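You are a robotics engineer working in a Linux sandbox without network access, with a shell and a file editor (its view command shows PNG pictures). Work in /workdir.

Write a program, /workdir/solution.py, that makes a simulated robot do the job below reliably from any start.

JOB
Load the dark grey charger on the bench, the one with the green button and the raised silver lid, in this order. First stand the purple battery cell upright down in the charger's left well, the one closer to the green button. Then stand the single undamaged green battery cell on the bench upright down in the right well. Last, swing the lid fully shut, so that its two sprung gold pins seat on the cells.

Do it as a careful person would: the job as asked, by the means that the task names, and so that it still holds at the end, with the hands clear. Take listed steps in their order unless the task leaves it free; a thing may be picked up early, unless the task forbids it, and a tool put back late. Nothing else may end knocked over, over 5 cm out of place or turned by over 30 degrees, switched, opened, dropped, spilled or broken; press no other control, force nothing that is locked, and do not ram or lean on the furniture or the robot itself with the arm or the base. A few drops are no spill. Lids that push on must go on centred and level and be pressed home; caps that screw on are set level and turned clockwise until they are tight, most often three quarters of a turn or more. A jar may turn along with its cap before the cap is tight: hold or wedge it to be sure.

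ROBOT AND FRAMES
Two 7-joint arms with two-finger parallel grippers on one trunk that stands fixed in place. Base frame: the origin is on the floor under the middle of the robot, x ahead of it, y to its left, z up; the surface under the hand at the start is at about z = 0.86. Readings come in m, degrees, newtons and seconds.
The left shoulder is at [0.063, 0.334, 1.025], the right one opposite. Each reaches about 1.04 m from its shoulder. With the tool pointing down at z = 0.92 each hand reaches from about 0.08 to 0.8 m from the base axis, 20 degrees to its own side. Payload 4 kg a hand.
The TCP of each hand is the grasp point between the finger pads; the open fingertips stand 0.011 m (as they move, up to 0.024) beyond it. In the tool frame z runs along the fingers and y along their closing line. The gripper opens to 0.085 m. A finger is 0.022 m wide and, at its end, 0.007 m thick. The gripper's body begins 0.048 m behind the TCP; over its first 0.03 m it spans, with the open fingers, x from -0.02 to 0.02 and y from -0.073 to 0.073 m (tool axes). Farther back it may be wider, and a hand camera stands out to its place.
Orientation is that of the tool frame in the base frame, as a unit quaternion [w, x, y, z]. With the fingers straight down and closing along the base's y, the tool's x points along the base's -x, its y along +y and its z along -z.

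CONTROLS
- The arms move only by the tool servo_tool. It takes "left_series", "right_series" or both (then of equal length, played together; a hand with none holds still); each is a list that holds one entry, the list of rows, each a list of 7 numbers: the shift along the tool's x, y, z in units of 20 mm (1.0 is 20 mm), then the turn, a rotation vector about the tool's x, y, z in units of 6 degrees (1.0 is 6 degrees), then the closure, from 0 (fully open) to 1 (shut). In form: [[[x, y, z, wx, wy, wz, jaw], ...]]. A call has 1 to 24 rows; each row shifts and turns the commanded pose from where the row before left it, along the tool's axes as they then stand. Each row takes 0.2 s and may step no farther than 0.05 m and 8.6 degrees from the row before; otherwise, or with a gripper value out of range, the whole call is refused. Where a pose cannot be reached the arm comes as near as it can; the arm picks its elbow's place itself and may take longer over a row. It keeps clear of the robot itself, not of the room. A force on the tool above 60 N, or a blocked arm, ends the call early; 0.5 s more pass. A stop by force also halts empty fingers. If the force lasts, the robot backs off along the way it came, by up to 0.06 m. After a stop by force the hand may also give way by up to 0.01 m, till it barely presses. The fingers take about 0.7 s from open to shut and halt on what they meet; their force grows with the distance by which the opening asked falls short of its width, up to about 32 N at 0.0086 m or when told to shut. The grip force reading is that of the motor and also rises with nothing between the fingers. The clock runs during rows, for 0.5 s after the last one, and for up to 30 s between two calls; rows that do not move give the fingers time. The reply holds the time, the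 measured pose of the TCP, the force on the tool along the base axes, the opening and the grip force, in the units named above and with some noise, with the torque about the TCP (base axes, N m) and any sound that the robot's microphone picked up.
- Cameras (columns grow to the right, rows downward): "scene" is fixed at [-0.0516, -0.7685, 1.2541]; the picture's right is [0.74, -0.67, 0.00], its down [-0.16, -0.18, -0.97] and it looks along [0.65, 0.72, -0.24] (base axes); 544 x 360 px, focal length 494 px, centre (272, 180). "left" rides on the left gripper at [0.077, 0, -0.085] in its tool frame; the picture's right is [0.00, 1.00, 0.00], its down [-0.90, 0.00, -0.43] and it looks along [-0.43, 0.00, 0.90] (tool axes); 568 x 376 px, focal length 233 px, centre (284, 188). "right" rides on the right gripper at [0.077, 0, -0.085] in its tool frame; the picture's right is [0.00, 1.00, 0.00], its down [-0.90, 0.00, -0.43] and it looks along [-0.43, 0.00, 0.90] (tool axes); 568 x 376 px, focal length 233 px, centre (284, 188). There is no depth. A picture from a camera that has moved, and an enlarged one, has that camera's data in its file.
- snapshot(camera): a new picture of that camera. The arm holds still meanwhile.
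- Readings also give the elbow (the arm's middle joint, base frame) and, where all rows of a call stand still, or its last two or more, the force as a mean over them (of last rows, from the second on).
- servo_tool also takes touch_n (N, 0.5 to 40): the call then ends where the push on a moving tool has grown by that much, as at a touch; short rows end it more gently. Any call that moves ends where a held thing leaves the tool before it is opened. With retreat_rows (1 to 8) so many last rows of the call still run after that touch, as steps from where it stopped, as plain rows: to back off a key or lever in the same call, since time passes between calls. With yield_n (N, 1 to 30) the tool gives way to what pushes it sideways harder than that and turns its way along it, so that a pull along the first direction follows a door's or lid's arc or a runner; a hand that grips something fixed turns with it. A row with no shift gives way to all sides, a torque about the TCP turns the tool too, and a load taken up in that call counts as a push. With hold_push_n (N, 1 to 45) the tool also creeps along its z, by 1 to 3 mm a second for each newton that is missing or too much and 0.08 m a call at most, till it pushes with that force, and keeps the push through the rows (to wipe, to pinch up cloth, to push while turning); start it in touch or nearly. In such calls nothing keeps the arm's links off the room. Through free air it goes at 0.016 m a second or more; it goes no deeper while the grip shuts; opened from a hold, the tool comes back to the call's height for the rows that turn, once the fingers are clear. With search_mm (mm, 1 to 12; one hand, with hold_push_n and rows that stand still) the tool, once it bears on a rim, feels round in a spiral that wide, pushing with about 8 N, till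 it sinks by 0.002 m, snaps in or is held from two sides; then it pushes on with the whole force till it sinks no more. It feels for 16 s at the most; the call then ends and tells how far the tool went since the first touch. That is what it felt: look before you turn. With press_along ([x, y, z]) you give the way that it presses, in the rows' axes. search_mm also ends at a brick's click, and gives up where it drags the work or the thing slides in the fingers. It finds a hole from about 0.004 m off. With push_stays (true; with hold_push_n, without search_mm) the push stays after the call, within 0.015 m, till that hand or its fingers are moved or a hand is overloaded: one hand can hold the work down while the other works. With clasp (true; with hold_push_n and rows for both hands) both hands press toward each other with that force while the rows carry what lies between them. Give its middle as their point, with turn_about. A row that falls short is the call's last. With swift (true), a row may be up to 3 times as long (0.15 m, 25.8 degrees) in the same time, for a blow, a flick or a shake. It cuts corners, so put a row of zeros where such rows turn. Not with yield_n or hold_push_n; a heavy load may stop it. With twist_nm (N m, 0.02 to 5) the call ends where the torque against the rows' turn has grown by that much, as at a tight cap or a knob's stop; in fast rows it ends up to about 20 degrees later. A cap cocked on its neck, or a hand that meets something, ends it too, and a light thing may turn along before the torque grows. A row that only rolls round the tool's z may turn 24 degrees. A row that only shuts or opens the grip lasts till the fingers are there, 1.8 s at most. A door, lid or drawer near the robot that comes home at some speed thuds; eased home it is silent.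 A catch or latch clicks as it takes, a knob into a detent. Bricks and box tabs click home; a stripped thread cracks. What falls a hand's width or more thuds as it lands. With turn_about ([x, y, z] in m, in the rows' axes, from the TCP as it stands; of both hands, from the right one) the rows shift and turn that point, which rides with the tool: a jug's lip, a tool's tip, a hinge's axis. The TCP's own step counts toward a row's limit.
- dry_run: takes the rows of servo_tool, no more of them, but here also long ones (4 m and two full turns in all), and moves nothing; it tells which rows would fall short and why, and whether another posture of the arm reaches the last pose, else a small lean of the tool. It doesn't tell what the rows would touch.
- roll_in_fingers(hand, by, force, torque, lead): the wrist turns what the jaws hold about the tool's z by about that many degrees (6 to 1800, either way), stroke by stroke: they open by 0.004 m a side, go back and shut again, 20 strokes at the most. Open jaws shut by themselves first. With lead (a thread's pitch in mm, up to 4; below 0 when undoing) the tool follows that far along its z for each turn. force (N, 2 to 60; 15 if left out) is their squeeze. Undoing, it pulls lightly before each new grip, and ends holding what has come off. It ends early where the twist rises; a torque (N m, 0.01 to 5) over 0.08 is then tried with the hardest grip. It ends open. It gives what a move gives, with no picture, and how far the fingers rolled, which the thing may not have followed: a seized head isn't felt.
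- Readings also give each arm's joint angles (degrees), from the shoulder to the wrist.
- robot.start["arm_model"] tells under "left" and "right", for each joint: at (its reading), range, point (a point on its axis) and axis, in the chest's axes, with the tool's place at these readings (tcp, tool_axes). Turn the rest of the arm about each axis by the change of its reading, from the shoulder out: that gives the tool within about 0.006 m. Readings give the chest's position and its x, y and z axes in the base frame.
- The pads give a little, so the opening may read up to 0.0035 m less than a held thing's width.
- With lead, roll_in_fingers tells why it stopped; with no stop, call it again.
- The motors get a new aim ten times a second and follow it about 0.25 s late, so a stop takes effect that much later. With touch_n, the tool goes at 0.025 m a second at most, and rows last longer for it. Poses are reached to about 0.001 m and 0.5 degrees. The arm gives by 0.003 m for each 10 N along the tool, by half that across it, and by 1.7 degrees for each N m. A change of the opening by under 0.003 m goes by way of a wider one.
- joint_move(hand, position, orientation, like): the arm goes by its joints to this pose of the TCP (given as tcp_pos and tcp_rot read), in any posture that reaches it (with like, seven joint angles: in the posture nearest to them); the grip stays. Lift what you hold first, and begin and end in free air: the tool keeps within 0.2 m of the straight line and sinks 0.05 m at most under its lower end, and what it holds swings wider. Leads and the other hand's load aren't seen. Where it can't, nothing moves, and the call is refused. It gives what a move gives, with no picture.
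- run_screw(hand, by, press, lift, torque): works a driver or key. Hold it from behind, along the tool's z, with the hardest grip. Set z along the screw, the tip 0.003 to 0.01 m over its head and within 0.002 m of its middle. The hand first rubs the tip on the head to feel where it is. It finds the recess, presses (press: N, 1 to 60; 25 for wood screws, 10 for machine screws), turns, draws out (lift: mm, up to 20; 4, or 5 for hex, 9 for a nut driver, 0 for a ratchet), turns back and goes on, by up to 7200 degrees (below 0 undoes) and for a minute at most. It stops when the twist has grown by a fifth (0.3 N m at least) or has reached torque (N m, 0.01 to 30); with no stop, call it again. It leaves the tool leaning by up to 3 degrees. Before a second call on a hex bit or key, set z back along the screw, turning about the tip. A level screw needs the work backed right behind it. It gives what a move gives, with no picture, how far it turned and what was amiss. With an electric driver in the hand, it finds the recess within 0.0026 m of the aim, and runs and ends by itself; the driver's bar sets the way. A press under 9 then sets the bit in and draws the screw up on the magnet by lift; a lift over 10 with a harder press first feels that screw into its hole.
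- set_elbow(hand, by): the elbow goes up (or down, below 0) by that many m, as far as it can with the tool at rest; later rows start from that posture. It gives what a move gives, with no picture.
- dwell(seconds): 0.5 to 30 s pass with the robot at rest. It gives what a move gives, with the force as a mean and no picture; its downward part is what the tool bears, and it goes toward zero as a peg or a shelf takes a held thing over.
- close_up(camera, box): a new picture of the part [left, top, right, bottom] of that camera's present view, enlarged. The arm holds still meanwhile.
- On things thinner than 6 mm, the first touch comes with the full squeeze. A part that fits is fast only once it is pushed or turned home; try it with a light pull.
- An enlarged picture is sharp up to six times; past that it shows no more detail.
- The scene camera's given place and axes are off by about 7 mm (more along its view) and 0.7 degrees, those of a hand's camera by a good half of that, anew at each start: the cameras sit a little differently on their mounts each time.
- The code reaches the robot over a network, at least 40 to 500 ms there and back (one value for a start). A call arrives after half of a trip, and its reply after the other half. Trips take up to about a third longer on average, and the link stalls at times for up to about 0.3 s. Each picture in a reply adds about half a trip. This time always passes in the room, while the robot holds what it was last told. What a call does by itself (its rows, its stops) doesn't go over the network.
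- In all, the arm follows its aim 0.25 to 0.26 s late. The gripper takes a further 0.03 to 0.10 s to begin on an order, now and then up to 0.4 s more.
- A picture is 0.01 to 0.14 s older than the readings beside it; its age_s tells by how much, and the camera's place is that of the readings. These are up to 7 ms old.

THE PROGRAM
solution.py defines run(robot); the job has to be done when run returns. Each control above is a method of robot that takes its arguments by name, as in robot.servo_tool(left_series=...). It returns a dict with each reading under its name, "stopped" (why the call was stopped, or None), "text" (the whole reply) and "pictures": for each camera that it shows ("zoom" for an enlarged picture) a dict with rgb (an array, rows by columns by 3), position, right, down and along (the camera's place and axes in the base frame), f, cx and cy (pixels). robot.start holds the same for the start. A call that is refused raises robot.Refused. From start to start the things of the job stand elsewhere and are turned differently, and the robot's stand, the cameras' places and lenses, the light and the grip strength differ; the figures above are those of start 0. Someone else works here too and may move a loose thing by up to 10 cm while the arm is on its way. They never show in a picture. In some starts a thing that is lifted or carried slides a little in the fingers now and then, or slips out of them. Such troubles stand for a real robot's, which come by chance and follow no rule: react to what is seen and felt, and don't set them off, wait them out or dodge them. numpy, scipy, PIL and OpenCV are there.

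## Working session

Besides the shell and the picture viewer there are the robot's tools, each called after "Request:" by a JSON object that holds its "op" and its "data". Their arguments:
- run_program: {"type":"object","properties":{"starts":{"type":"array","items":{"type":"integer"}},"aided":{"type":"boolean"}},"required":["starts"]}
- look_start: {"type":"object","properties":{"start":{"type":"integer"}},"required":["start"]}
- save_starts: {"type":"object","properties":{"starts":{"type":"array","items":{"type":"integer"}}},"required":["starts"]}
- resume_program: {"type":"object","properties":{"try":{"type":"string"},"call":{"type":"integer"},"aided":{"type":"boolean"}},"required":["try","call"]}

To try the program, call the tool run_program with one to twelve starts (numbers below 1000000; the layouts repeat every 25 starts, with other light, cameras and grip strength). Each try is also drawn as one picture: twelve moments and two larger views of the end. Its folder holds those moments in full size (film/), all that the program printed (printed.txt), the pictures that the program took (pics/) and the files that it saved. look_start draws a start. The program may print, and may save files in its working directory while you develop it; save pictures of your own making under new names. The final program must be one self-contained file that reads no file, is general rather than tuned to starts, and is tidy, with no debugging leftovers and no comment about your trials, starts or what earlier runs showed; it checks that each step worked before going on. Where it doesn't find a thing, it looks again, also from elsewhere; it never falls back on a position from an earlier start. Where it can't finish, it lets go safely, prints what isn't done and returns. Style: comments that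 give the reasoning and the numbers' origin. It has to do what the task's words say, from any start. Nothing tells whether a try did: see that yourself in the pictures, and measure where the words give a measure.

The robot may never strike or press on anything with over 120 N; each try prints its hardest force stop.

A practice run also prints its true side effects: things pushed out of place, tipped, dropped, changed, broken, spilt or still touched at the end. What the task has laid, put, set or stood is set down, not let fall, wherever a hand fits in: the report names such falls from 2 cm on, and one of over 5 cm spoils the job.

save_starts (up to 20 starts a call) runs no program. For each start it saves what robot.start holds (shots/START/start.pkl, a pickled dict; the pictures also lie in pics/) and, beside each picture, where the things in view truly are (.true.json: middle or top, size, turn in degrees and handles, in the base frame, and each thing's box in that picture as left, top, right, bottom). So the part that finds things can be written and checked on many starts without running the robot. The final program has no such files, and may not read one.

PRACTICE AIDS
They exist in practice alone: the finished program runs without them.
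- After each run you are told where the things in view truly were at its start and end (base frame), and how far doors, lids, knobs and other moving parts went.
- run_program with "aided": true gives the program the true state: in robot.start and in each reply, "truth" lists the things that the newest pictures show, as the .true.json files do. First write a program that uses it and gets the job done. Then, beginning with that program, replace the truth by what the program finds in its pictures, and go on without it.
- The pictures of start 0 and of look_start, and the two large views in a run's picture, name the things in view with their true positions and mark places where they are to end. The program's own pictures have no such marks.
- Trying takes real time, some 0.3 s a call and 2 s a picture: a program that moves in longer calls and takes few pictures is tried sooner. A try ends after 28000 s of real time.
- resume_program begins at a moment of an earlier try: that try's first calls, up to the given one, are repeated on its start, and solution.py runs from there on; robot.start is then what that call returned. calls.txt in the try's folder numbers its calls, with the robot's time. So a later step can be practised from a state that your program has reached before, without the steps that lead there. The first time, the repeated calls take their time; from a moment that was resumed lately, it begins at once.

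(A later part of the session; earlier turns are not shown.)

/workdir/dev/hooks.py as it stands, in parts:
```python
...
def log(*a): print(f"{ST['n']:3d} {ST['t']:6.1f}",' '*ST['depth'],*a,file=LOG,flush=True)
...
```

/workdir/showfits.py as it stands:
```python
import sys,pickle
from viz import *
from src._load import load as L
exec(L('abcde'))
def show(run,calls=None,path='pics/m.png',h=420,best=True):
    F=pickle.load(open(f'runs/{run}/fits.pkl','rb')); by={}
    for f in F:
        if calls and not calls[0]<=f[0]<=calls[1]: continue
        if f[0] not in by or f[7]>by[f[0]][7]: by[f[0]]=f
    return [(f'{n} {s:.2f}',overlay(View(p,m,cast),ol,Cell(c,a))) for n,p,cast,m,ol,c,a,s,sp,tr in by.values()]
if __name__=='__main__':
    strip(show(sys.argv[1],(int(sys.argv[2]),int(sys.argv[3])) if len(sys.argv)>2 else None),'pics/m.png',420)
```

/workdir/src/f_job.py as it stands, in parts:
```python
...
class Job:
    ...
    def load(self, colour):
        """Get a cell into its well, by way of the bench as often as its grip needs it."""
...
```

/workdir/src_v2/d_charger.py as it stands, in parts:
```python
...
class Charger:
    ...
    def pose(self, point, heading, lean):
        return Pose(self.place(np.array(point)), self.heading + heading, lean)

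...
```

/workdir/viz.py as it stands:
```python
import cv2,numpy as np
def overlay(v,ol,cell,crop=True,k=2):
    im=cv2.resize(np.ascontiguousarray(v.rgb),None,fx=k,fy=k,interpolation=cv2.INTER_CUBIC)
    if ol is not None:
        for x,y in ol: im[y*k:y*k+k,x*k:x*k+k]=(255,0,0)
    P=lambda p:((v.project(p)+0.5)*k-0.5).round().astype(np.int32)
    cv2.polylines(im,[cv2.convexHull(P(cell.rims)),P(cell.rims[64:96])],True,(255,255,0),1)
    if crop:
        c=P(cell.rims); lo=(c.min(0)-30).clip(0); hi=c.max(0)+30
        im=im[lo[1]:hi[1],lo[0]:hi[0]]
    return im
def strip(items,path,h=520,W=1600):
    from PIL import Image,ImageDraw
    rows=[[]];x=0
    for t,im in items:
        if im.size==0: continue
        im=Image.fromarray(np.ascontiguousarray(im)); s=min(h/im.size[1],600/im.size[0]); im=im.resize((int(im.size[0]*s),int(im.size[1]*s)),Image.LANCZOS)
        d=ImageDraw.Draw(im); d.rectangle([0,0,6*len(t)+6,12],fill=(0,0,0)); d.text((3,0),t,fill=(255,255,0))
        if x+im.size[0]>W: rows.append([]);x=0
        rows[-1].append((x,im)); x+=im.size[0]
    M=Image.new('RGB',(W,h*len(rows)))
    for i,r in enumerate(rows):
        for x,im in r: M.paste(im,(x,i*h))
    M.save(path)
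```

Request:
{"op": "run_program", "data": {"starts": [54,56,57,60], "aided": true}}

```text
start 54: the program ran to its end; ended at 477 s after 404 calls; force stops 0; side effects: none; picture: runs/017_start54/film.png
truly, at the start (base frame, m): purple battery cell middle [0.521, 0.14, 0.892], turned -155.0 degrees; left charger well top [0.68, -0.055, 0.872], turned 180.0 degrees; green battery cell middle [0.476, -0.099, 0.892], turned 38.0 degrees; right charger well top [0.68, -0.095, 0.872], turned 180.0 degrees; charger lid middle [0.767, -0.075, 1.004], turned to 100.0 degrees (shut 0.0, open 100.0); charger start button middle [0.655, 0.034, 0.904], slid to -0.0 (shut 0.0, open 0.004); charger mode switch middle [0.712, 0.021, 0.912], turned to 0.0 degrees (shut -60.0, open 60.0); sponge middle [0.4, -0.57, 0.976]
truly, at the end (base frame, m): purple battery cell middle [0.458, -0.192, 0.892], turned 36.0 degrees; left charger well top [0.68, -0.055, 0.872], turned 180.0 degrees; green battery cell middle [0.476, -0.099, 0.892], turned 38.0 degrees; right charger well top [0.68, -0.095, 0.872], turned 180.0 degrees; charger lid middle [0.767, -0.075, 1.004], turned to 100.0 degrees (shut 0.0, open 100.0); module tray middle [0.562, 0.558, 0.87], turned 180.0 degrees; charger start button middle [0.655, 0.034, 0.904], slid to -0.0 (shut 0.0, open 0.004); charger mode switch middle [0.712, 0.021, 0.912], turned to 0.0 degrees (shut -60.0, open 60.0)
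truly, parts that move: charger lid turns from 0 (shut) to 100 (open) degrees: 100 at the start, 100 to 100 on the way, 100 at the end; charger start button slides from 0 (shut) to 4 (open) mm: -0 at the start, -0 to -0 on the way, -0 at the end; charger mode switch turns from -60 (shut) to 60 (open) degrees: 0 at the start, 0 to 0 on the way, 0 at the end; charger right contact pin slides from 0 (shut) to 4 (open) mm: -0 at the start, -0 to -0 on the way, -0 at the end; charger left contact pin slides from 0 (shut) to 4 (open) mm: -0 at the start, -0 to -0 on the way, -0 at the end; scan button slides from 0 (shut) to 4 (open) mm: -0 at the start, -0 to -0 on the way, -0 at the end
Trying again: the purple cell slipped out.
Trying again: the purple cell needs another grip.
Trying again: the purple cell needs another grip.
Trying again: the purple cell needs another grip.
Trying again: the purple cell is no longer where it was.
Trying again: the purple cell is no longer where it was.
Trying again: the purple cell needs another grip.
Trying again: the purple cell needs another grip.
Giving up, as the purple cell could not be loaded. Not done: the purple cell is not in its well; the green cell is not in its well; the lid is not shut.

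start 56: the program ran to its end; ended at 499 s after 367 calls; force stops 0; side effects: none; picture: runs/017_start56/film.png
truly, at the start (base frame, m): purple battery cell middle [0.446, -0.005, 0.892], turned 67.0 degrees; left charger well top [0.63, -0.105, 0.872], turned 180.0 degrees; green battery cell middle [0.535, -0.226, 0.892], turned 80.0 degrees; right charger well top [0.63, -0.145, 0.872], turned 180.0 degrees; charger lid middle [0.717, -0.125, 1.004], turned to 100.0 degrees (shut 0.0, open 100.0); charger start button middle [0.605, -0.016, 0.904], slid to -0.0 (shut 0.0, open 0.004); charger mode switch middle [0.662, -0.029, 0.912], turned to 0.0 degrees (shut -60.0, open 60.0); marker pen middle [0.68, 0.197, 0.869], turned -96.0 degrees
truly, at the end (base frame, m): purple battery cell middle [0.63, -0.106, 0.904], turned -36.0 degrees; left charger well top [0.63, -0.105, 0.872], turned 180.0 degrees; green battery cell middle [0.63, -0.146, 0.904], turned 116.0 degrees; right charger well top [0.63, -0.145, 0.872], turned 180.0 degrees; charger lid middle [0.649, -0.125, 0.954], turned to -0.0 degrees (shut 0.0, open 100.0); charger start button middle [0.605, -0.016, 0.904], slid to -0.0 (shut 0.0, open 0.004); module tray middle [0.512, 0.407, 0.87], turned 180.0 degrees; charger mode switch middle [0.662, -0.029, 0.912], turned to 0.0 degrees (shut -60.0, open 60.0); kitchen scale tare button middle [0.659, 0.502, 0.879], slid to -0.0 (shut 0.0, open 0.002)
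truly, parts that move: charger lid turns from 0 (shut) to 100 (open) degrees: 100 at the start, -0 to 100 on the way, -0 at the end; charger start button slides from 0 (shut) to 4 (open) mm: -0 at the start, -0 to -0 on the way, -0 at the end; charger mode switch turns from -60 (shut) to 60 (open) degrees: 0 at the start, 0 to 0 on the way, 0 at the end; kitchen scale tare button slides from 0 (shut) to 2 (open) mm: -0 at the start, -0 to -0 on the way, -0 at the end; charger right contact pin slides from 0 (shut) to 4 (open) mm: -0 at the start, -0 to 2.5 on the way, 2.4 at the end; charger left contact pin slides from 0 (shut) to 4 (open) mm: -0 at the start, -0 to 2.5 on the way, 2.4 at the end; scan button slides from 0 (shut) to 4 (open) mm: -0 at the start, -0 to -0 on the way, -0 at the end
Trying again: the purple cell slipped out.
Trying again: the purple cell needs another grip.
Trying again: the purple cell needs another grip.
Trying again: the purple cell needs another grip.
Trying again: the green cell slipped out.
Trying again: the green cell needs another grip.
Done: both cells are in their wells and the lid is latched.

start 57: the program ran to its end; ended at 438 s after 396 calls; force stops 0; side effects: none; picture: runs/017_start57/film.png
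truly, at the start (base frame, m): purple battery cell middle [0.498, 0.026, 0.892], turned -56.0 degrees; left charger well top [0.68, -0.055, 0.872], turned -180.0 degrees; green battery cell middle [0.332, -0.068, 0.892], turned 132.0 degrees; right charger well top [0.68, -0.095, 0.872], turned -180.0 degrees; charger lid middle [0.767, -0.075, 1.004], turned to 100.0 degrees (shut 0.0, open 100.0); charger start button middle [0.655, 0.034, 0.904], slid to -0.0 (shut 0.0, open 0.004); charger mode switch middle [0.712, 0.021, 0.912], turned to 0.0 degrees (shut -60.0, open 60.0)
truly, at the end (base frame, m): purple battery cell middle [0.681, -0.055, 0.904], turned -87.0 degrees; left charger well top [0.68, -0.055, 0.872], turned -180.0 degrees; green battery cell middle [0.68, -0.095, 0.905], turned 162.0 degrees; right charger well top [0.68, -0.095, 0.872], turned -180.0 degrees; charger lid middle [0.699, -0.075, 0.954], turned to -0.0 degrees (shut 0.0, open 100.0); module tray middle [0.562, 0.471, 0.87], turned -180.0 degrees; charger start button middle [0.655, 0.034, 0.904], slid to -0.0 (shut 0.0, open 0.004); charger mode switch middle [0.712, 0.021, 0.912], turned to 0.0 degrees (shut -60.0, open 60.0)
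truly, parts that move: charger lid turns from 0 (shut) to 100 (open) degrees: 100 at the start, -0 to 100 on the way, -0 at the end; charger start button slides from 0 (shut) to 4 (open) mm: -0 at the start, -0 to -0 on the way, -0 at the end; charger mode switch turns from -60 (shut) to 60 (open) degrees: 0 at the start, 0 to 0 on the way, 0 at the end; charger right contact pin slides from 0 (shut) to 4 (open) mm: -0 at the start, -0 to 2.5 on the way, 2.4 at the end; charger left contact pin slides from 0 (shut) to 4 (open) mm: -0 at the start, -0 to 2.4 on the way, 2.4 at the end
Trying again: the purple cell slipped out.
Trying again: the purple cell needs another grip.
Trying again: the purple cell needs another grip.
Trying again: the purple cell needs another grip.
Trying again: the green cell slipped out.
Trying again: the green cell needs another grip.
Done: both cells are in their wells and the lid is latched.

start 60: the program ran to its end; ended at 209 s after 215 calls; force stops 0; side effects: cell was dropped, not set down; green battery cell was let fall 10 cm into its place; picture: runs/017_start60/film.png
truly, at the start (base frame, m): purple battery cell middle [0.496, 0.123, 0.892], turned -8.0 degrees; left charger well top [0.73, -0.055, 0.872], turned -180.0 degrees; green battery cell middle [0.579, -0.123, 0.892], turned -44.0 degrees; right charger well top [0.73, -0.095, 0.872], turned -180.0 degrees; charger lid middle [0.817, -0.075, 1.004], turned to 100.0 degrees (shut 0.0, open 100.0); sponge middle [0.45, -0.57, 0.976]; tin lid middle [0.63, -0.55, 1.068], turned -90.0 degrees; quarantine tin middle [0.63, -0.55, 1.014], turned -90.0 degrees
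truly, at the end (base frame, m): purple battery cell middle [0.73, -0.055, 0.904], turned -8.0 degrees; left charger well top [0.73, -0.055, 0.872], turned -180.0 degrees; green battery cell middle [0.69, -0.096, 0.896], turned -50.0 degrees; right charger well top [0.73, -0.095, 0.872], turned -180.0 degrees; charger lid middle [0.817, -0.075, 1.004], turned to 100.0 degrees (shut 0.0, open 100.0); module tray middle [0.612, 0.456, 0.87], turned -180.0 degrees
truly, parts that move: charger lid turns from 0 (shut) to 100 (open) degrees: 100 at the start, 100 to 100 on the way, 100 at the end; charger mode switch turns from -60 (shut) to 60 (open) degrees: 0 at the start, 0 to 0 on the way, 0 at the end; charger start button slides from 0 (shut) to 4 (open) mm: -0 at the start, -0 to -0 on the way, -0 at the end; charger left contact pin slides from 0 (shut) to 4 (open) mm: -0 at the start, -0 to -0 on the way, -0 at the end; charger right contact pin slides from 0 (shut) to 4 (open) mm: -0 at the start, -0 to -0 on the way, -0 at the end; scan button slides from 0 (shut) to 4 (open) mm: -0 at the start, -0 to -0 on the way, -0 at the end
Trying again: the hand was stopped on its way (None).
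Trying again: the green cell slipped out.
Trying again: the fingers cannot get at the green cell.
Trying again: the fingers cannot get at the green cell.
Trying again: the fingers cannot get at the green cell.
Trying again: the fingers cannot get at the green cell.
Trying again: the fingers cannot get at the green cell.
Trying again: the fingers cannot get at the green cell.
Trying again: the fingers cannot get at the green cell.
Giving up, as the green cell could not be loaded. Not done: the green cell is not in its well; the lid is not shut.
```

```bash
cd /workdir && cat > lg.sh <<'E'
#!/bin/bash
# compact log: lg.sh RUN from to
awk -v a=${2:-0} -v b=${3:-9999} '$1>=a && $1<=b' runs/$1/log.txt | grep -v "< travel True\|> look_again\|< look_again\|< inspect\|> find_cell\|> go_above\|> grip_has\|> pick" | sed 's/  */ /g; s/the commanded pose.*//; s/the force on the tool changed by as much as was asked/TOUCH/' | cut -c1-${4:-150}
E
chmod +x lg.sh; ./lg.sh 017_start54 36 215
```

```text
 36 41.7 servo {'touch_n': 4} [519.9 139.8 923.9] F [ 0.3 -0.3 0. ] 0.0453 
 38 42.7 fit Cell([521. 139.6 892.3] ax [ 0. 0. 100.] tilt 0.0) 0.94 err [ 0. -0.4 0.3] tilt 0
 39 44.6 > insert purple
 39 44.6 > travel Pose([ 680.2 -55.4 1036.5],0,18)
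 41 46.3 DROP at row 0 of 8 Pose([ 540.9 114.9 1014.6],-0,18)
 44 51.5 ! grip_has_changed Setback('the purple cell slipped out')
 44 51.5 ! insert Setback('the purple cell slipped out')
 44 51.5 > free_hand purple
 46 53.8 > is_seated purple
 46 53.8 > travel Pose([ 680.2 -55.4 1022.8],0,18)
 49 55.1 fit Cell([680.2 -55.4 904.3] ax [ 0. 0. 100.] tilt 0.0) 0.00 err [204.2 43.6 12.3] tilt 0
 49 55.1 < is_seated False
 50 57.2 > travel Pose([ 360. -80. 1170.],0,18)
 53 61.3 > inspect purple Cell([505.2 179.8 868.9] ax [ 47. -88. 0.] tilt 90.0)
 53 61.3 > travel Pose([505.2 179.8 999.8],0,18)
 57 66.0 fit Cell([490.5 181.6 892.3] ax [ 0. 0. 100.] tilt 0.0) 0.12 err [-13.5 1.6 23.3] tilt 90
 57 66.0 fit Cell([504.5 179.4 868.9] ax [ 46. -89. 0.] tilt 90.0) 1.00 err [ 0.5 -0.6 -0.1] tilt 90
 57 66.0 > right_way_up purple Cell([504.5 179.4 868.9] ax [ 46. -89. 0.] tilt 90.0)
 57 66.0 > travel Pose([519.5 150.5 988.9],117,40)
 58 66.0 dry: row 4, 5, 6 (row 4: joint 7 at its end (1 is at the shoulder); short by 0.002 m and 8.0 degrees; anot
 59 66.0 dry: row 3, 4, 5, 6, 7, 8, 9, 10, 11 (row 3: joint 4 at its end (1 is at the shoulder); short by 0.001 m a
 59 66.0 < travel False
 59 66.0 > travel Pose([519.5 150.5 988.9],87,40)
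 60 66.0 dry: row 5, 6 (row 5: joint 7 at its end (1 is at the shoulder); short by 0.002 m and 6.0 degrees; another
 61 66.0 dry: row 3, 4, 5, 6, 7, 8, 9, 10, 11, 12 (row 3: joint 4 at its end (1 is at the shoulder); short by 0.001
 61 66.0 < travel False
 61 66.0 > travel Pose([519.5 150.5 988.9],147,40)
 62 66.0 dry: row 4, 5, 6, 7 (row 4: joint 7 at its end (1 is at the shoulder); short by 0.002 m and 9.0 degrees; n
 63 66.0 dry: row 3, 4, 5, 6, 7, 8, 9, 10 (row 3: joint 4 at its end (1 is at the shoulder); short by 0.001 m and 9
 63 66.0 < travel False
 63 66.0 > travel Pose([519.5 150.5 988.9],117,20)
 64 66.0 dry: row 4, 5, 6 (row 4: joint 7 at its end (1 is at the shoulder); short by 0.004 m and 13.0 degrees; ano
 65 66.0 dry: row 3, 4, 5, 6, 7, 8, 9, 10, 11 (row 3: joint 4 at its end (1 is at the shoulder); short by 0.001 m a
 65 66.0 < travel False
 65 66.0 > travel Pose([519.5 150.5 988.9],87,20)
 66 66.0 dry: row 4, 5 (row 4: joint 7 at its end (1 is at the shoulder); short by 0.005 m and 12.0 degrees; anothe
 67 66.0 dry: row 3, 4, 5, 6, 7, 8, 9, 10, 11, 12 (row 3: joint 4 at its end (1 is at the shoulder); short by 0.001
 67 66.0 < travel False
 67 66.0 > travel Pose([519.5 150.5 988.9],147,20)
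 68 66.0 dry: row 4, 5, 6, 7 (row 4: joint 7 at its end (1 is at the shoulder); short by 0.003 m and 13.0 degrees; 
 69 66.0 dry: row 3, 4, 5, 6, 7, 8, 9, 10 (row 3: joint 4 at its end (1 is at the shoulder); short by 0.001 m and 7
 69 66.0 < travel False
 69 66.0 > travel Pose([ 519.5 150.5 1048.9],117,40)
 70 66.0 dry: row 4, 5, 6 (row 4: joint 7 at its end (1 is at the shoulder); short by 0.004 m and 9.0 degrees; anot
 71 66.0 dry: row 3, 4, 5, 6, 7, 8, 9, 10, 11 (row 3: joint 4 at its end (1 is at the shoulder); short by 0.003 m a
 71 66.0 < travel False
 71 66.0 > travel Pose([ 519.5 150.5 1048.9],87,40)
 72 66.0 dry: row 5, 6 (row 5: joint 7 at its end (1 is at the shoulder); short by 0.005 m and 8.0 degrees; another
 73 66.0 dry: row 3, 4, 5, 6, 7, 8, 9, 10, 11, 12 (row 3: joint 4 at its end (1 is at the shoulder); short by 0.003
 73 66.0 < travel False
 73 66.0 > travel Pose([ 519.5 150.5 1048.9],147,40)
 74 66.0 dry: row 4, 5, 6, 7 (row 4: joint 7 at its end (1 is at the shoulder); short by 0.004 m and 10.0 degrees; 
 75 66.0 dry: row 3, 4, 5, 6, 7, 8, 9, 10 (row 3: joint 4 at its end (1 is at the shoulder); short by 0.003 m and 1
 75 66.0 < travel False
 75 66.0 > travel Pose([ 519.5 150.5 1048.9],117,20)
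 76 66.0 dry: row 4, 5, 6 (row 4: joint 7 at its end (1 is at the shoulder); short by 0.007 m and 14.0 degrees; ano
 77 66.0 dry: row 3, 4, 5, 6, 7, 8, 9, 10, 11 (row 3: joint 4 at its end (1 is at the shoulder); short by 0.003 m a
 77 66.0 < travel False
 77 66.0 > travel Pose([ 519.5 150.5 1048.9],87,20)
 78 66.0 dry: row 4, 5 (row 4: joint 7 at its end (1 is at the shoulder); short by 0.009 m and 14.0 degrees; anothe
 79 66.0 dry: row 3, 4, 5, 6, 7, 8, 9, 10, 11, 12 (row 3: joint 4 at its end (1 is at the shoulder); short by 0.003
 79 66.0 < travel False
 79 66.0 > travel Pose([ 519.5 150.5 1048.9],147,20)
 80 66.0 dry: row 4, 5, 6, 7 (row 4: joint 7 at its end (1 is at the shoulder); short by 0.006 m and 14.0 degrees; 
 81 66.0 dry: row 3, 4, 5, 6, 7, 8, 9, 10 (row 3: joint 4 at its end (1 is at the shoulder); short by 0.003 m and 1
 81 66.0 < travel False
 81 66.0 > travel Pose([489.6 208.2 988.9],-63,40)
 82 66.0 dry: row 3, 4, 5 (row 3: joint 4 at its end (1 is at the shoulder); short by 0.002 m and 4.0 degrees; no c
 83 66.0 dry: row 4, 5, 6, 7, 8, 9, 10, 11, 12 (row 4: joint 7 at its end (1 is at the shoulder); short by 0.001 m 
 83 66.0 < travel False
 83 66.0 > travel Pose([489.6 208.2 988.9],-93,40)
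 84 66.0 dry: row 3, 4, 5, 6 (row 3: joint 4 at its end (1 is at the shoulder); short by 0.003 m and 8.0 degrees; n
 85 66.0 dry: row 4, 5, 6, 7, 8, 9, 10, 11 (row 4: joint 7 at its end (1 is at the shoulder); short by 0.002 m and 
 85 66.0 < travel False
 85 66.0 > travel Pose([489.6 208.2 988.9],-33,40)
 88 79.1 fit Cell([504.8 179.2 868.9] ax [-46. 89. -0.] tilt 90.0) 0.99 err [ 0.8 -0.8 -0.1] tilt 90
 88 79.1 relief 0.014
 88 79.1 < right_way_up Cell([504.5 179.4 868.9] ax [-46. 89. -0.] tilt 90.0)
 88 79.1 < find_cell Cell([504.5 179.4 868.9] ax [-46. 89. -0.] tilt 90.0)
 89 81.8 > travel Pose([493.3 201.1 969.2],-63,25)
 90 81.8 dry: row 2, 3, 4, 5, 6 (row 2: joint 4 at its end (1 is at the shoulder); short by 0.006 m and 11.0 degree
 91 81.8 dry: row 5, 6, 7, 8, 9, 10, 11, 12, 13, 14, 15 (row 5: joint 7 at its end (1 is at the shoulder); short by
 91 81.8 < travel False
 91 81.8 > travel Pose([496.1 195.7 968.3],-63,10)
 92 81.8 dry: row 2, 3, 4, 6 (row 2: joint 4 at its end (1 is at the shoulder); short by 0.007 m and 13.0 degrees; 
 93 81.8 dry: row 6, 7, 8, 9, 10, 11, 12, 13, 14, 16 (row 6: joint 7 at its end (1 is at the shoulder); short by 0.
 93 81.8 < travel False
 93 81.8 > travel Pose([490.2 207.1 968.2],-63,40)
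 94 81.8 dry: row 2, 3, 4, 5, 6 (row 2: joint 4 at its end (1 is at the shoulder); short by 0.007 m and 11.0 degree
 95 81.8 dry: row 6, 7, 8, 9, 10, 11, 12, 13, 14, 15 (row 6: joint 7 at its end (1 is at the shoulder); short by 0.
 95 81.8 < travel False
 95 81.8 > travel Pose([491.2 205. 968.7],117,-35)
 96 81.8 dry: row 5, 6, 7, 8, 9, 10 (row 5: joint 4, 7 at its end (1 is at the shoulder); short by 0.002 m and 22.0
 97 81.8 dry: row 2, 3, 4, 5, 6, 7, 9, 10, 11, 12 (row 2: joint 4 at its end (1 is at the shoulder); short by 0.002
 97 81.8 < travel False
 97 81.8 > travel Pose([497.6 192.7 966.8],-63,0)
 98 81.8 dry: row 2, 3 (row 2: joint 4 at its end (1 is at the shoulder); short by 0.007 m and 14.0 degrees; anothe
 99 81.8 dry: row 6, 7, 8, 9, 10, 11, 12 (row 6: joint 7 at its end (1 is at the shoulder); short by 0.001 m and 24
 99 81.8 < travel False
 99 81.8 > travel Pose([497.6 192.7 966.8],117,0)
100 81.8 dry: row 6, 7, 8, 9, 10 (row 6: joint 7 at its end (1 is at the shoulder); short by 0.003 m and 20.0 degre
101 81.8 dry: row 2, 3, 4, 5, 6, 7, 8, 9, 10, 11, 12 (row 2: joint 4 at its end (1 is at the shoulder); short by 0.
101 81.8 < travel False
101 81.8 > travel Pose([502. 184.3 969.2],-63,-25)
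102 81.8 dry: row 2 (row 2: joint 4 at its end (1 is at the shoulder); short by 0.002 m and 4.0 degrees; another po
103 81.8 dry: row 6, 7, 8, 9, 10, 11, 12 (row 6: joint 7 at its end (1 is at the shoulder); short by 0.003 m and 28
103 81.8 < travel False
103 81.8 > travel Pose([502. 184.3 969.2],117,25)
104 81.8 dry: row 6, 7, 8, 9, 10 (row 6: joint 7 at its end (1 is at the shoulder); short by 0.002 m and 10.0 degre
105 81.8 dry: row 2, 3, 4, 5, 6, 7, 8, 9, 10, 11, 12 (row 2: joint 4 at its end (1 is at the shoulder); short by 0.
105 81.8 < travel False
105 81.8 > travel Pose([488.7 210. 969.2],-63,25)
106 81.8 dry: row 2, 3, 4, 5, 6 (row 2: joint 4 at its end (1 is at the shoulder); short by 0.007 m and 11.0 degree
107 81.8 dry: row 5, 6, 7, 8, 9, 10, 11, 12, 13, 14, 15 (row 5: joint 7 at its end (1 is at the shoulder); short by
107 81.8 < travel False
107 81.8 > travel Pose([491.5 204.6 968.3],-63,10)
108 81.8 dry: row 2, 3, 4, 5, 6 (row 2: joint 4 at its end (1 is at the shoulder); short by 0.006 m and 14.0 degree
109 81.8 dry: row 6, 7, 8, 9, 10, 11, 12, 13, 14, 15, 16 (row 6: joint 7 at its end (1 is at the shoulder); short b
109 81.8 < travel False
109 81.8 > travel Pose([485.6 216. 968.2],-63,40)
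110 81.8 dry: row 2, 3, 4, 5, 6 (row 2: joint 4 at its end (1 is at the shoulder); short by 0.009 m and 11.0 degree
111 81.8 dry: row 6, 7, 8, 9, 10, 11, 12, 13, 14, 15 (row 6: joint 7 at its end (1 is at the shoulder); short by 0.
111 81.8 < travel False
111 81.8 > travel Pose([486.6 213.9 968.7],117,-35)
112 81.8 dry: row 5, 6, 7, 8, 9, 10 (row 5: joint 4, 7 at its end (1 is at the shoulder); short by 0.003 m and 24.0
113 81.8 dry: row 2, 3, 4, 5, 6, 7, 9, 10, 11, 12 (row 2: joint 4 at its end (1 is at the shoulder); short by 0.003
113 81.8 < travel False
113 81.8 > travel Pose([493. 201.5 966.8],-63,0)
114 81.8 dry: row 2, 3, 6 (row 2: joint 4 at its end (1 is at the shoulder); short by 0.006 m and 15.0 degrees; no 
115 81.8 dry: row 6, 7, 8, 9, 10, 11, 12, 16 (row 6: joint 7 at its end (1 is at the shoulder); short by 0.002 m an
115 81.8 < travel False
115 81.8 > travel Pose([493. 201.5 966.8],117,0)
116 81.8 dry: row 6, 7, 8, 9, 10 (row 6: joint 7 at its end (1 is at the shoulder); short by 0.003 m and 20.0 degre
117 81.8 dry: row 2, 3, 4, 5, 6, 7, 8, 9, 10, 11, 12 (row 2: joint 4 at its end (1 is at the shoulder); short by 0.
117 81.8 < travel False
117 81.8 > travel Pose([497.4 193.1 969.2],-63,-25)
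118 81.8 dry: row 2 (row 2: joint 4 at its end (1 is at the shoulder); short by 0.002 m and 8.0 degrees; another po
119 81.8 dry: row 6, 7, 8, 9, 10, 11, 12 (row 6: joint 7 at its end (1 is at the shoulder); short by 0.002 m and 28
119 81.8 < travel False
119 81.8 > travel Pose([497.4 193.1 969.2],117,25)
120 81.8 dry: row 6, 7, 8, 9, 10 (row 6: joint 7 at its end (1 is at the shoulder); short by 0.001 m and 10.0 degre
121 81.8 dry: row 2, 3, 4, 5, 6, 7, 8, 9, 10, 11, 12 (row 2: joint 4 at its end (1 is at the shoulder); short by 0.
121 81.8 < travel False
121 81.8 > travel Pose([500.2 187.8 969.2],-63,25)
122 81.8 dry: row 2, 3, 4, 5, 6 (row 2: joint 4 at its end (1 is at the shoulder); short by 0.007 m and 10.0 degree
123 81.8 dry: row 5, 6, 7, 8, 9, 10, 11, 12, 13, 14, 15 (row 5: joint 7 at its end (1 is at the shoulder); short by
123 81.8 < travel False
123 81.8 > travel Pose([503. 182.4 968.3],-63,10)
124 81.8 dry: row 2, 3, 4, 6 (row 2: joint 4 at its end (1 is at the shoulder); short by 0.008 m and 12.0 degrees; 
125 81.8 dry: row 6, 7, 8, 9, 10, 11, 12, 13, 14, 16 (row 6: joint 7 at its end (1 is at the shoulder); short by 0.
125 81.8 < travel False
125 81.8 > travel Pose([497.1 193.8 968.2],-63,40)
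126 81.8 dry: row 2, 3, 4, 5, 6 (row 2: joint 4 at its end (1 is at the shoulder); short by 0.008 m and 11.0 degree
127 81.8 dry: row 5, 6, 7, 8, 9, 10, 11, 12, 13, 14, 15 (row 5: joint 7 at its end (1 is at the shoulder); short by
127 81.8 < travel False
127 81.8 > travel Pose([498.1 191.7 968.7],117,-35)
128 81.8 dry: row 5, 6, 7, 8, 9, 10 (row 5: joint 4, 7 at its end (1 is at the shoulder); short by 0.003 m and 22.0
129 81.8 dry: row 2, 3, 4, 5, 6, 7, 9, 10, 11, 12 (row 2: joint 4 at its end (1 is at the shoulder); short by 0.002
129 81.8 < travel False
129 81.8 > travel Pose([504.5 179.4 966.8],-63,0)
130 81.8 dry: row 2, 3 (row 2: joint 4 at its end (1 is at the shoulder); short by 0.007 m and 11.0 degrees; anothe
131 81.8 dry: row 6, 7, 8, 9, 10, 11, 12 (row 6: joint 7 at its end (1 is at the shoulder); short by 0.002 m and 25
131 81.8 < travel False
131 81.8 > travel Pose([504.5 179.4 966.8],117,0)
132 81.8 dry: row 6, 7, 8, 9, 10 (row 6: joint 7 at its end (1 is at the shoulder); short by 0.005 m and 20.0 degre
133 81.8 dry: row 2, 3, 4, 5, 6, 7, 8, 9, 10, 11, 12 (row 2: joint 4 at its end (1 is at the shoulder); short by 0.
133 81.8 < travel False
133 81.8 > travel Pose([508.9 170.9 969.2],-63,-25)
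135 101.5 < go_above Pose([508.9 170.9 889.2],-63,-25)
136 101.5 fit Cell([505.1 179.7 868.9] ax [-46. 89. -0.] tilt 90.0) 1.00 err [ 1.1 -0.3 -0.1] tilt 90
138 107.0 servo {'touch_n': 4} [509.3 170.8 888.1] F [0.1 0.1 1. ] 0.0455 
139 107.0 fit Cell([504.5 179.8 868.9] ax [-46. 89. -0.] tilt 90.0) 1.00 err [ 0.5 -0.2 -0.1] tilt 90
140 108.9 > insert purple
140 108.9 ! insert Setback('the purple cell needs another grip')
140 108.9 > free_hand purple
140 108.9 > put_down purple
140 108.9 > travel Pose([410. 4.1 944.2],180,-25)
146 116.9 fit Cell([420.9 2.9 921.9] ax [100. 0. 1.] tilt 89.5) 0.86 err [ 0.9 -1.1 -0.1] tilt 90
146 116.9 < grip_has_changed False
147 121.5 servo {'touch_n': 3} [412. 3.8 891.6] F [ 0.4 -0.2 0.5] 0.0182 stopped in row 15 (right hand): TOUCH; 
147 121.5 > let_go purple 0.04
151 126.9 > is_seated purple
151 126.9 > travel Pose([ 680.2 -55.4 1022.8],0,18)
155 135.6 fit Cell([680.2 -55.4 904.3] ax [ 0. 0. 100.] tilt 0.0) 0.00 err [204.2 43.6 12.3] tilt 0
155 135.6 < is_seated False
156 138.3 > travel Pose([ 360. -80. 1170.],0,18)
159 142.2 > inspect purple Cell([422. 5.7 868.9] ax [100. 0. 0.] tilt 90.0)
159 142.2 > travel Pose([422. 5.7 999.8],0,18)
164 146.5 fit Cell([398.6 5.6 892.3] ax [ 0. 0. 100.] tilt 0.0) 0.42 err [-23.4 -0.4 23.3] tilt 90
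164 146.5 fit Cell([422.3 5.6 868.9] ax [100. 0. 0.] tilt 90.0) 1.00 err [ 0.3 -0.4 -0.1] tilt 90
164 146.5 > right_way_up purple Cell([422.3 5.6 868.9] ax [100. 0. 0.] tilt 90.0)
164 146.5 > travel Pose([454.8 5.7 988.9],-180,40)
165 146.5 dry: row 2, 3, 4, 5, 6, 7, 8, 9 (row 2: joint 6, 7 at its end (1 is at the shoulder); short by 0.004 m and
166 146.5 dry: row 8, 9 (row 8: joint 6 at its end (1 is at the shoulder); short by 0.001 m and 4.0 degrees; no clea
166 146.5 < travel False
166 146.5 > travel Pose([454.8 5.7 988.9],-210,40)
169 154.2 fit Cell([422.2 5.4 868.9] ax [100. 0. 0.] tilt 90.0) 1.00 err [ 0.2 -0.6 -0.1] tilt 90
169 154.2 relief 0.012
169 154.2 > travel Pose([389.8 5.5 988.9],0,40)
170 154.2 dry: row 6, 7 (row 6: the arm would meet the robot's body; short by 0.007 m and 14.0 degrees; another post
171 154.2 dry: row 3, 4, 5, 6, 7, 8, 9 (row 3: joint 6 at its end (1 is at the shoulder); short by 0.008 m and 25.0 
171 154.2 < travel False
171 154.2 > travel Pose([389.8 5.5 988.9],-30,40)
172 154.2 dry: row 6, 7, 8 (row 6: the arm would meet the robot's body; short by 0.006 m and 14.0 degrees; another p
173 154.2 dry: row 3, 4, 5, 6, 7, 8, 9 (row 3: joint 6 at its end (1 is at the shoulder); short by 0.007 m and 22.0 
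173 154.2 < travel False
173 154.2 > travel Pose([389.8 5.5 988.9],30,40)
176 160.9 fit Cell([422.2 5.5 868.9] ax [-100. -0. -0.] tilt 90.0) 0.96 err [ 0.2 -0.5 -0.1] tilt 90
176 160.9 relief 0.373
176 160.9 < right_way_up Cell([422.3 5.6 868.9] ax [100. 0. 0.] tilt 90.0)
176 160.9 < find_cell Cell([422.3 5.6 868.9] ax [100. 0. 0.] tilt 90.0)
177 163.1 > travel Pose([446.8 5.6 969.2],-180,25)
179 168.7 < go_above Pose([446.8 5.6 889.2],-180,25)
180 168.7 fit Cell([422.4 4.8 868.9] ax [100. 0. 0.] tilt 90.0) 1.00 err [ 0.4 -1.2 -0.1] tilt 90
182 174.2 servo {'touch_n': 4} [445. 4.1 889.9] F [-0.1 -0.6 0.4] 0.0454 
184 175.2 fit Cell([421.4 4.8 868.9] ax [100. 1. 0.] tilt 90.0) 0.70 err [-0.6 -1.2 -0.1] tilt 90
185 177.2 > insert purple
185 177.2 ! insert Setback('the purple cell needs another grip')
185 177.2 > free_hand purple
185 177.2 > put_down purple
185 177.2 > travel Pose([ 478.9 -195.7 973.3],180,-65)
186 177.2 dry: row 5, 6, 7 (row 5: joint 4 at its end (1 is at the shoulder); short by 0.013 m and 6.0 degrees; no c
187 177.2 dry: row 10, 11, 12, 13, 14, 15, 16 (row 10: joint 6, 7 at its end (1 is at the shoulder); short by 0.014 
187 177.2 < travel False
187 177.2 > travel Pose([ 438.9 -195.8 973.3],180,-65)
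188 177.2 dry: row 5, 6, 7 (row 5: joint 4 at its end (1 is at the shoulder); short by 0.02 m and 9.0 degrees; no cl
189 177.2 dry: row 10, 11, 12, 13, 14, 15, 16 (row 10: joint 6, 7 at its end (1 is at the shoulder); short by 0.01 m
189 177.2 < travel False
189 177.2 > travel Pose([ 518.9 -195.7 973.3],180,-65)
190 177.2 dry: row 7 (row 7: joint 4 at its end (1 is at the shoulder); short by 0.054 m and 0.0 degrees; no clear p
191 177.2 dry: row 9, 10, 11, 12, 13, 14, 15, 16 (row 9: joint 6, 7 at its end (1 is at the shoulder); short by 0.00
191 177.2 < travel False
191 177.2 > travel Pose([ 398.9 -195.9 973.3],180,-65)
192 177.2 dry: row 5, 6, 7 (row 5: joint 4 at its end (1 is at the shoulder); short by 0.025 m and 11.0 degrees; no 
193 177.2 dry: row 10, 11, 12, 13, 14, 15, 16 (row 10: joint 6, 7 at its end (1 is at the shoulder); short by 0.005 
193 177.2 < travel False
193 177.2 > travel Pose([ 405.2 -180.6 973.3],135,-65)
199 188.9 fit Cell([ 422. -197.1 940.6] ax [-42. 40. 81.] tilt 35.6) 0.49 err [ 2. -3.1 -7.4] tilt 0
199 188.9 ! grip_has_changed Setback('the purple cell is not to be seen in the hand')
200 192.1 servo {'touch_n': 3} [ 405.4 -180.1 945.3] F [-0.3 -0.9 -0.4] 0.0001 stopped in row 9 (right hand): the held thing left the tool; 
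200 192.1 > let_go purple 0.04
204 197.5 > is_seated purple
204 197.5 > travel Pose([ 680.2 -55.4 1022.8],0,18)
207 203.6 fit Cell([680.2 -55.4 904.3] ax [ 0. 0. 100.] tilt 0.0) 0.00 err [204.2 43.6 12.3] tilt 0
207 203.6 < is_seated False
208 205.5 > travel Pose([ 360. -80. 1170.],0,18)
212 210.3 > inspect purple Cell([ 380.5 -177.7 868.9] ax [ 95. -31. -0.] tilt 90.0)
212 210.3 > travel Pose([ 380.5 -177.7 999.8],0,18)
```

```bash
cd /workdir && cat kin.py; python3 - <<'E'
import pickle,glob
s=pickle.load(open(sorted(glob.glob('shots/*/start.pkl'))[0],'rb'))
m=s['arm_model']['right']; print(m); print([k for k in s])
E
ls shots
```

```text
import numpy as np, pickle
from scipy.spatial.transform import Rotation as Rot
from scipy.optimize import least_squares
from lib0 import *
class Kin:
    def __init__(s,start,hand):
        m=start['arm_model'][hand]
        s.at=np.array(m['at']); s.rng=np.array(m['range']); s.pt=np.array(m['point']); s.ax=np.array(m['axis']); s.ax/=np.linalg.norm(s.ax,axis=1)[:,None]
        s.tcp=np.array(m['tcp']); s.R=np.array(m['tool_axes']).T
        s.cp=np.array(start['chest position']); s.cR=np.array(start['chest axes']).T
    def fk(s,q):
        R=s.cR.copy(); t=s.cp.copy(); pts=[]
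        Rs=Rot.from_rotvec(s.ax*np.radians(np.array(q)-s.at)[:,None]).as_matrix()
        for i in range(7):
            pts.append(R@s.pt[i]+t)
            t=t+R@(s.pt[i]-Rs[i]@s.pt[i]); R=R@Rs[i]
        return R@s.tcp+t,R@s.R,np.array(pts)
    def ik(s,p,R,q0,q3=None):
        def f(q):
            pp,RR,_=s.fk(q)
            return np.r_[(pp-p)*1000,np.degrees(Rot.from_matrix(RR@R.T).as_rotvec())*3,0.01*(q[2]-(q0[2] if q3 is None else q3))]
        r=least_squares(f,q0,bounds=(s.rng[:,0]-[0,0,0,0,0,0,90],s.rng[:,1]+[0,0,0,0,0,0,90]))
        return r.x,np.linalg.norm(r.fun[:6])
if __name__=='__main__':
    np.set_printoptions(precision=4,suppress=True,linewidth=200)
    for st in range(13):
        S=pickle.load(open(f'shots/{st}/start.pkl','rb'))
        R=quat_R(S['right_tcp_rot']); c=S['pictures']['right']
        print(st,S['right_joint angles'],S['left_joint angles'],R.T@(c['position']-S['right_tcp_pos']),R.T@c['along'])
    S=pickle.load(open('shots/0/start.pkl','rb'))
    K=Kin(S,'right')
    print(K.fk([29.9, 43.4, 45.6, 59.1, -29.8, 87.8, -172.1])[:2], [0.6289, -0.2255, 1.0021])
    print(K.fk([-8.1, 50.2, 27.7, 46.6, -52.5, 103.0, -65.1])[0], [0.6615, -0.3448, 1.0202])
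    print(K.fk([0,0,0,0,0,0,0]))
    for W in ([0.63,-0.225],[0.68,-0.025],[0.73,-0.075]):
      for dy in (0.02,-0.02):
        for yaw,th in ((0,10),(0,20),(-20,20),(45,20)):
            for z in (0.975,):
              for q3 in (0,-25):
                q,e=K.ik(np.array([W[0],W[1]+dy,z]),orient(yaw,-th),np.array([-20,50,q3,50,0,80,160.]))
                print(W,dy,yaw,th,z,q.round(0),round(e,1))
{'at': [27.02, 2.38, 38.36, 80.33, -1.53, 97.83, -168.91], 'range': [[-175.0, 175.0], [-126.0, 126.0], [-175.0, 175.0], [2.0, 145.0], [-175.0, 175.0], [-117.0, 117.0], [-175.0, 175.0]], 'point': [[0.06, -0.33, -0.1284], [0.0624, -0.3348, 0.0], [0.0731, -0.3365, 0.2102], [0.0821, -0.3263, 0.4202], [0.286, -0.3598, 0.4484], [0.389, -0.3799, 0.4628], [0.389, -0.3796, 0.2953]], 'axis': [[0.0, 0.0, 1.0], [-0.4543, 0.8908, 0.0], [-0.0369, -0.0188, -0.9991], [0.1961, 0.9802, -0.0257], [-0.9722, 0.1909, -0.1359], [0.1926, 0.9813, 0.0007], [0.0003, -0.0007, 1.0]], 'slides': [False, False, False, False, False, False, False], 'tcp': [0.389, -0.3795, 0.1533], 'tool_axes': [[-1.0, 0.0003, 0.0003], [0.0003, 1.0, 0.0007], [-0.0003, 0.0007, -1.0]]}
['stopped', 'text', 'time', 'left_tcp_pos', 'left_tcp_rot', 'left_contact_force', 'left_wrist_torque', 'left_finger_gap', 'left_grip_force', 'left_joint angles', 'left_elbow', 'right_tcp_pos', 'right_tcp_rot', 'right_contact_force', 'right_wrist_torque', 'right_finger_gap', 'right_grip_force', 'right_joint angles', 'right_elbow', 'chest position', 'chest axes', 'pictures', 'arm_model']
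0
1
10
11
12
2
3
4
5
6
7
8
9
```

```bash
cd /workdir && ./lg.sh 017_start60 30 140 | grep -v "dry:\|travel False" | head -80; python3 showfits.py 017_start54 136 260
```

```text
 31 26.9 < go_above Pose([495.7 124.1 921.8],1,18)
 32 26.9 fit Cell([495.7 123.8 893.3] ax [ 0. 0. 100.] tilt 0.0) 1.00 err [-0.3 0.8 1.3] tilt 0
 34 31.6 servo {'touch_n': 4} [497.1 124. 920.8] F [-0.5 -0.5 -0.8] 0.0451 
 36 32.3 fit Cell([495.4 123.8 893.3] ax [ 0. 0. 100.] tilt 0.0) 1.00 err [-0.6 0.8 1.3] tilt 0
 37 33.6 > insert purple
 37 33.6 > travel Pose([ 729.6 -54.1 1037.2],1,18)
 39 34.9 DROP at row 4 of 9 Pose([ 625.7 24.8 1026.1],1,18)
 40 35.7 servo {} [ 497.8 122.4 1014.2] F [ 1.4 -2.8 0.2] 0.0002 stopped in row 2 (right hand): the held thing left the tool; 
 41 37.1 ! travel Setback('the hand was stopped on its way (None)')
 41 37.1 ! insert Setback('the hand was stopped on its way (None)')
 41 37.1 > free_hand purple
 43 39.0 > is_seated purple
 43 39.0 > travel Pose([ 729.2 -54.1 1023.8],1,18)
 47 42.2 fit Cell([729.2 -54.1 905.3] ax [ 0. 0. 100.] tilt 0.0) 0.00 err [150.2 68.9 13.3] tilt 0
 47 42.2 < is_seated False
 48 43.7 > travel Pose([ 360. -80. 1170.],0,18)
 51 46.9 > inspect purple Cell([493.9 128.9 893.3] ax [ 0. 0. 100.] tilt 0.0)
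 51 46.9 > travel Pose([ 493.9 128.9 1000.8],0,18)
 55 49.6 fit Cell([496.6 125.4 893.3] ax [ 0. 0. 100.] tilt 0.0) 1.00 err [0.6 0.4 1.3] tilt 0
 55 49.6 fit Cell([519.2 127.6 869.9] ax [100. 10. 0.] tilt 90.0) 0.55 err [ 23.2 2.6 -22.1] tilt 0
 55 49.6 relief 0.006
 55 49.6 < find_cell Cell([496.6 125.4 893.3] ax [ 0. 0. 100.] tilt 0.0)
 56 51.5 > travel Pose([ 496.6 125.4 1001.8],1,18)
 58 52.4 < go_above Pose([496.6 125.4 921.8],1,18)
 59 52.4 fit Cell([496.1 125.6 893.3] ax [ 0. 0. 100.] tilt 0.0) 0.99 err [0.1 0.6 1.3] tilt 0
 61 57.2 servo {'touch_n': 4} [497.5 126.7 921.3] F [-0.3 -0.3 0. ] 0.0449 
 63 58.0 fit Cell([495.7 125.7 893.3] ax [ 0. 0. 100.] tilt 0.0) 1.00 err [-0.3 0.7 1.3] tilt 0
 64 59.3 > insert purple
 64 59.3 > travel Pose([ 729.7 -54.1 1037. ],1,18)
 68 63.0 fit Cell([ 726.6 -51.9 1007.4] ax [ -1. 0. 100.] tilt 0.7) 1.00 err [-1.4 1.1 1.4] tilt 0
 68 63.0 < grip_has_changed False
 69 66.6 servo {'touch_n': 3} [731. -55.4 971.3] F [ 0.3 -0.3 0.3] 0.0184 
 74 69.6 fit Cell([728.4 -52.6 941.5] ax [ 0. 1. 100.] tilt 0.5) 1.00 err [-1.6 1.4 1.5] tilt 0
 74 69.6 < grip_has_changed False
 75 73.4 servo {'touch_n': 3} [730. -54.6 934.1] F [-0.9 0.2 0.1] 0.0184 stopped in row 14 (right hand): TOUCH; 
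 75 73.4 > let_go purple 0.026
 77 76.0 > is_seated purple
 77 76.0 > travel Pose([ 729.2 -54.1 1023.8],1,18)
 80 76.8 fit Cell([728.9 -53.8 905.7] ax [ -1. 0. 100.] tilt 0.4) 1.00 err [-1.1 1.2 1.7] tilt 0
 80 76.8 < is_seated True
 81 78.3 > travel Pose([ 360. -80. 1170.],0,18)
 84 81.5 > inspect green Cell([ 581.2 -118.3 893.3] ax [ 0. 0. 100.] tilt 0.0)
 84 81.5 > travel Pose([ 581.2 -118.3 1000.8],0,18)
 88 84.2 fit Cell([ 579.3 -122.4 893.3] ax [ 0. 0. 100.] tilt 0.0) 0.94 err [0.3 0.6 1.3] tilt 0
 88 84.2 fit Cell([ 595.3 -123.9 869.9] ax [ 99. -10. -0.] tilt 90.0) 0.49 err [ 16.3 -0.9 -22.1] tilt 0
 88 84.2 relief 0.007
 88 84.2 < find_cell Cell([ 579.3 -122.4 893.3] ax [ 0. 0. 100.] tilt 0.0)
 89 86.1 > travel Pose([ 579.3 -122.4 1001.8],1,18)
 91 86.9 < go_above Pose([ 579.3 -122.4 921.8],1,18)
 92 86.9 fit Cell([ 579.5 -122.3 893.3] ax [ 0. 0. 100.] tilt 0.0) 0.91 err [0.5 0.7 1.3] tilt 0
 94 91.7 servo {'touch_n': 4} [ 579.5 -121.7 922.2] F [-0.4 -1.2 -0.2] 0.0451 
 95 91.7 fit Cell([ 579.4 -122.2 893.3] ax [ 0. 0. 100.] tilt 0.0) 0.84 err [0.4 0.8 1.3] tilt 0
 96 93.1 > insert green
 96 93.1 > travel Pose([ 730.1 -94.1 1037.2],1,18)
 98 94.5 DROP at row 3 of 5 Pose([ 700. -99.6 1032.2],1,18)
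 99 96.1 servo {} [ 730. -93.5 1037.6] F [ 0.1 0.1 -0.2] 0.0266 heard: thud
100 97.8 ! grip_has_changed Setback('the green cell slipped out')
100 97.8 ! insert Setback('the green cell slipped out')
100 97.8 > free_hand green
102 99.6 > is_seated green
102 99.6 > travel Pose([ 730. -94.1 1023.8],1,18)
105 100.5 fit Cell([729.5 -93.9 859.3] ax [ 2. -6. 100.] tilt 3.5) 0.41 err [ 39.5 2.1 -36.7] tilt 0
105 100.5 < is_seated False
106 102.1 > travel Pose([ 360. -80. 1170.],0,18)
109 105.9 > inspect green Cell([696. -89.8 893.3] ax [ 0. 0. 100.] tilt 0.0)
109 105.9 > travel Pose([ 696. -89.8 1000.8],0,18)
114 110.8 fit Cell([691.4 -95.1 893.3] ax [ 0. 0. 100.] tilt 0.0) 0.90 err [ 1.4 0.9 -2.7] tilt 0
114 110.8 fit Cell([708.4 -95.1 869.9] ax [100. -1. 0.] tilt 90.0) 0.35 err [ 18.4 0.9 -26.1] tilt 0
114 110.8 relief 0.006
114 110.8 < find_cell Cell([691.4 -95.1 893.3] ax [ 0. 0. 100.] tilt 0.0)
116 113.9 ! go_above Setback('the fingers cannot get at the green cell')
116 113.9 ! pick Setback('the fingers cannot get at the green cell')
116 113.9 > free_hand green
118 115.8 > is_seated green
118 115.8 > travel Pose([ 730. -94.1 1023.8],1,18)
121 116.8 fit Cell([729.4 -93.3 862. ] ax [ 2. -3. 100.] tilt 2.1) 0.39 err [ 39.4 2.7 -34. ] tilt 0
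121 116.8 < is_seated False
122 118.3 > travel Pose([ 360. -80. 1170.],0,18)
125 121.6 > inspect green Cell([695.6 -89.4 893.3] ax [ 0. 0. 100.] tilt 0.0)
125 121.6 > travel Pose([ 695.6 -89.4 1000.8],0,18)
```

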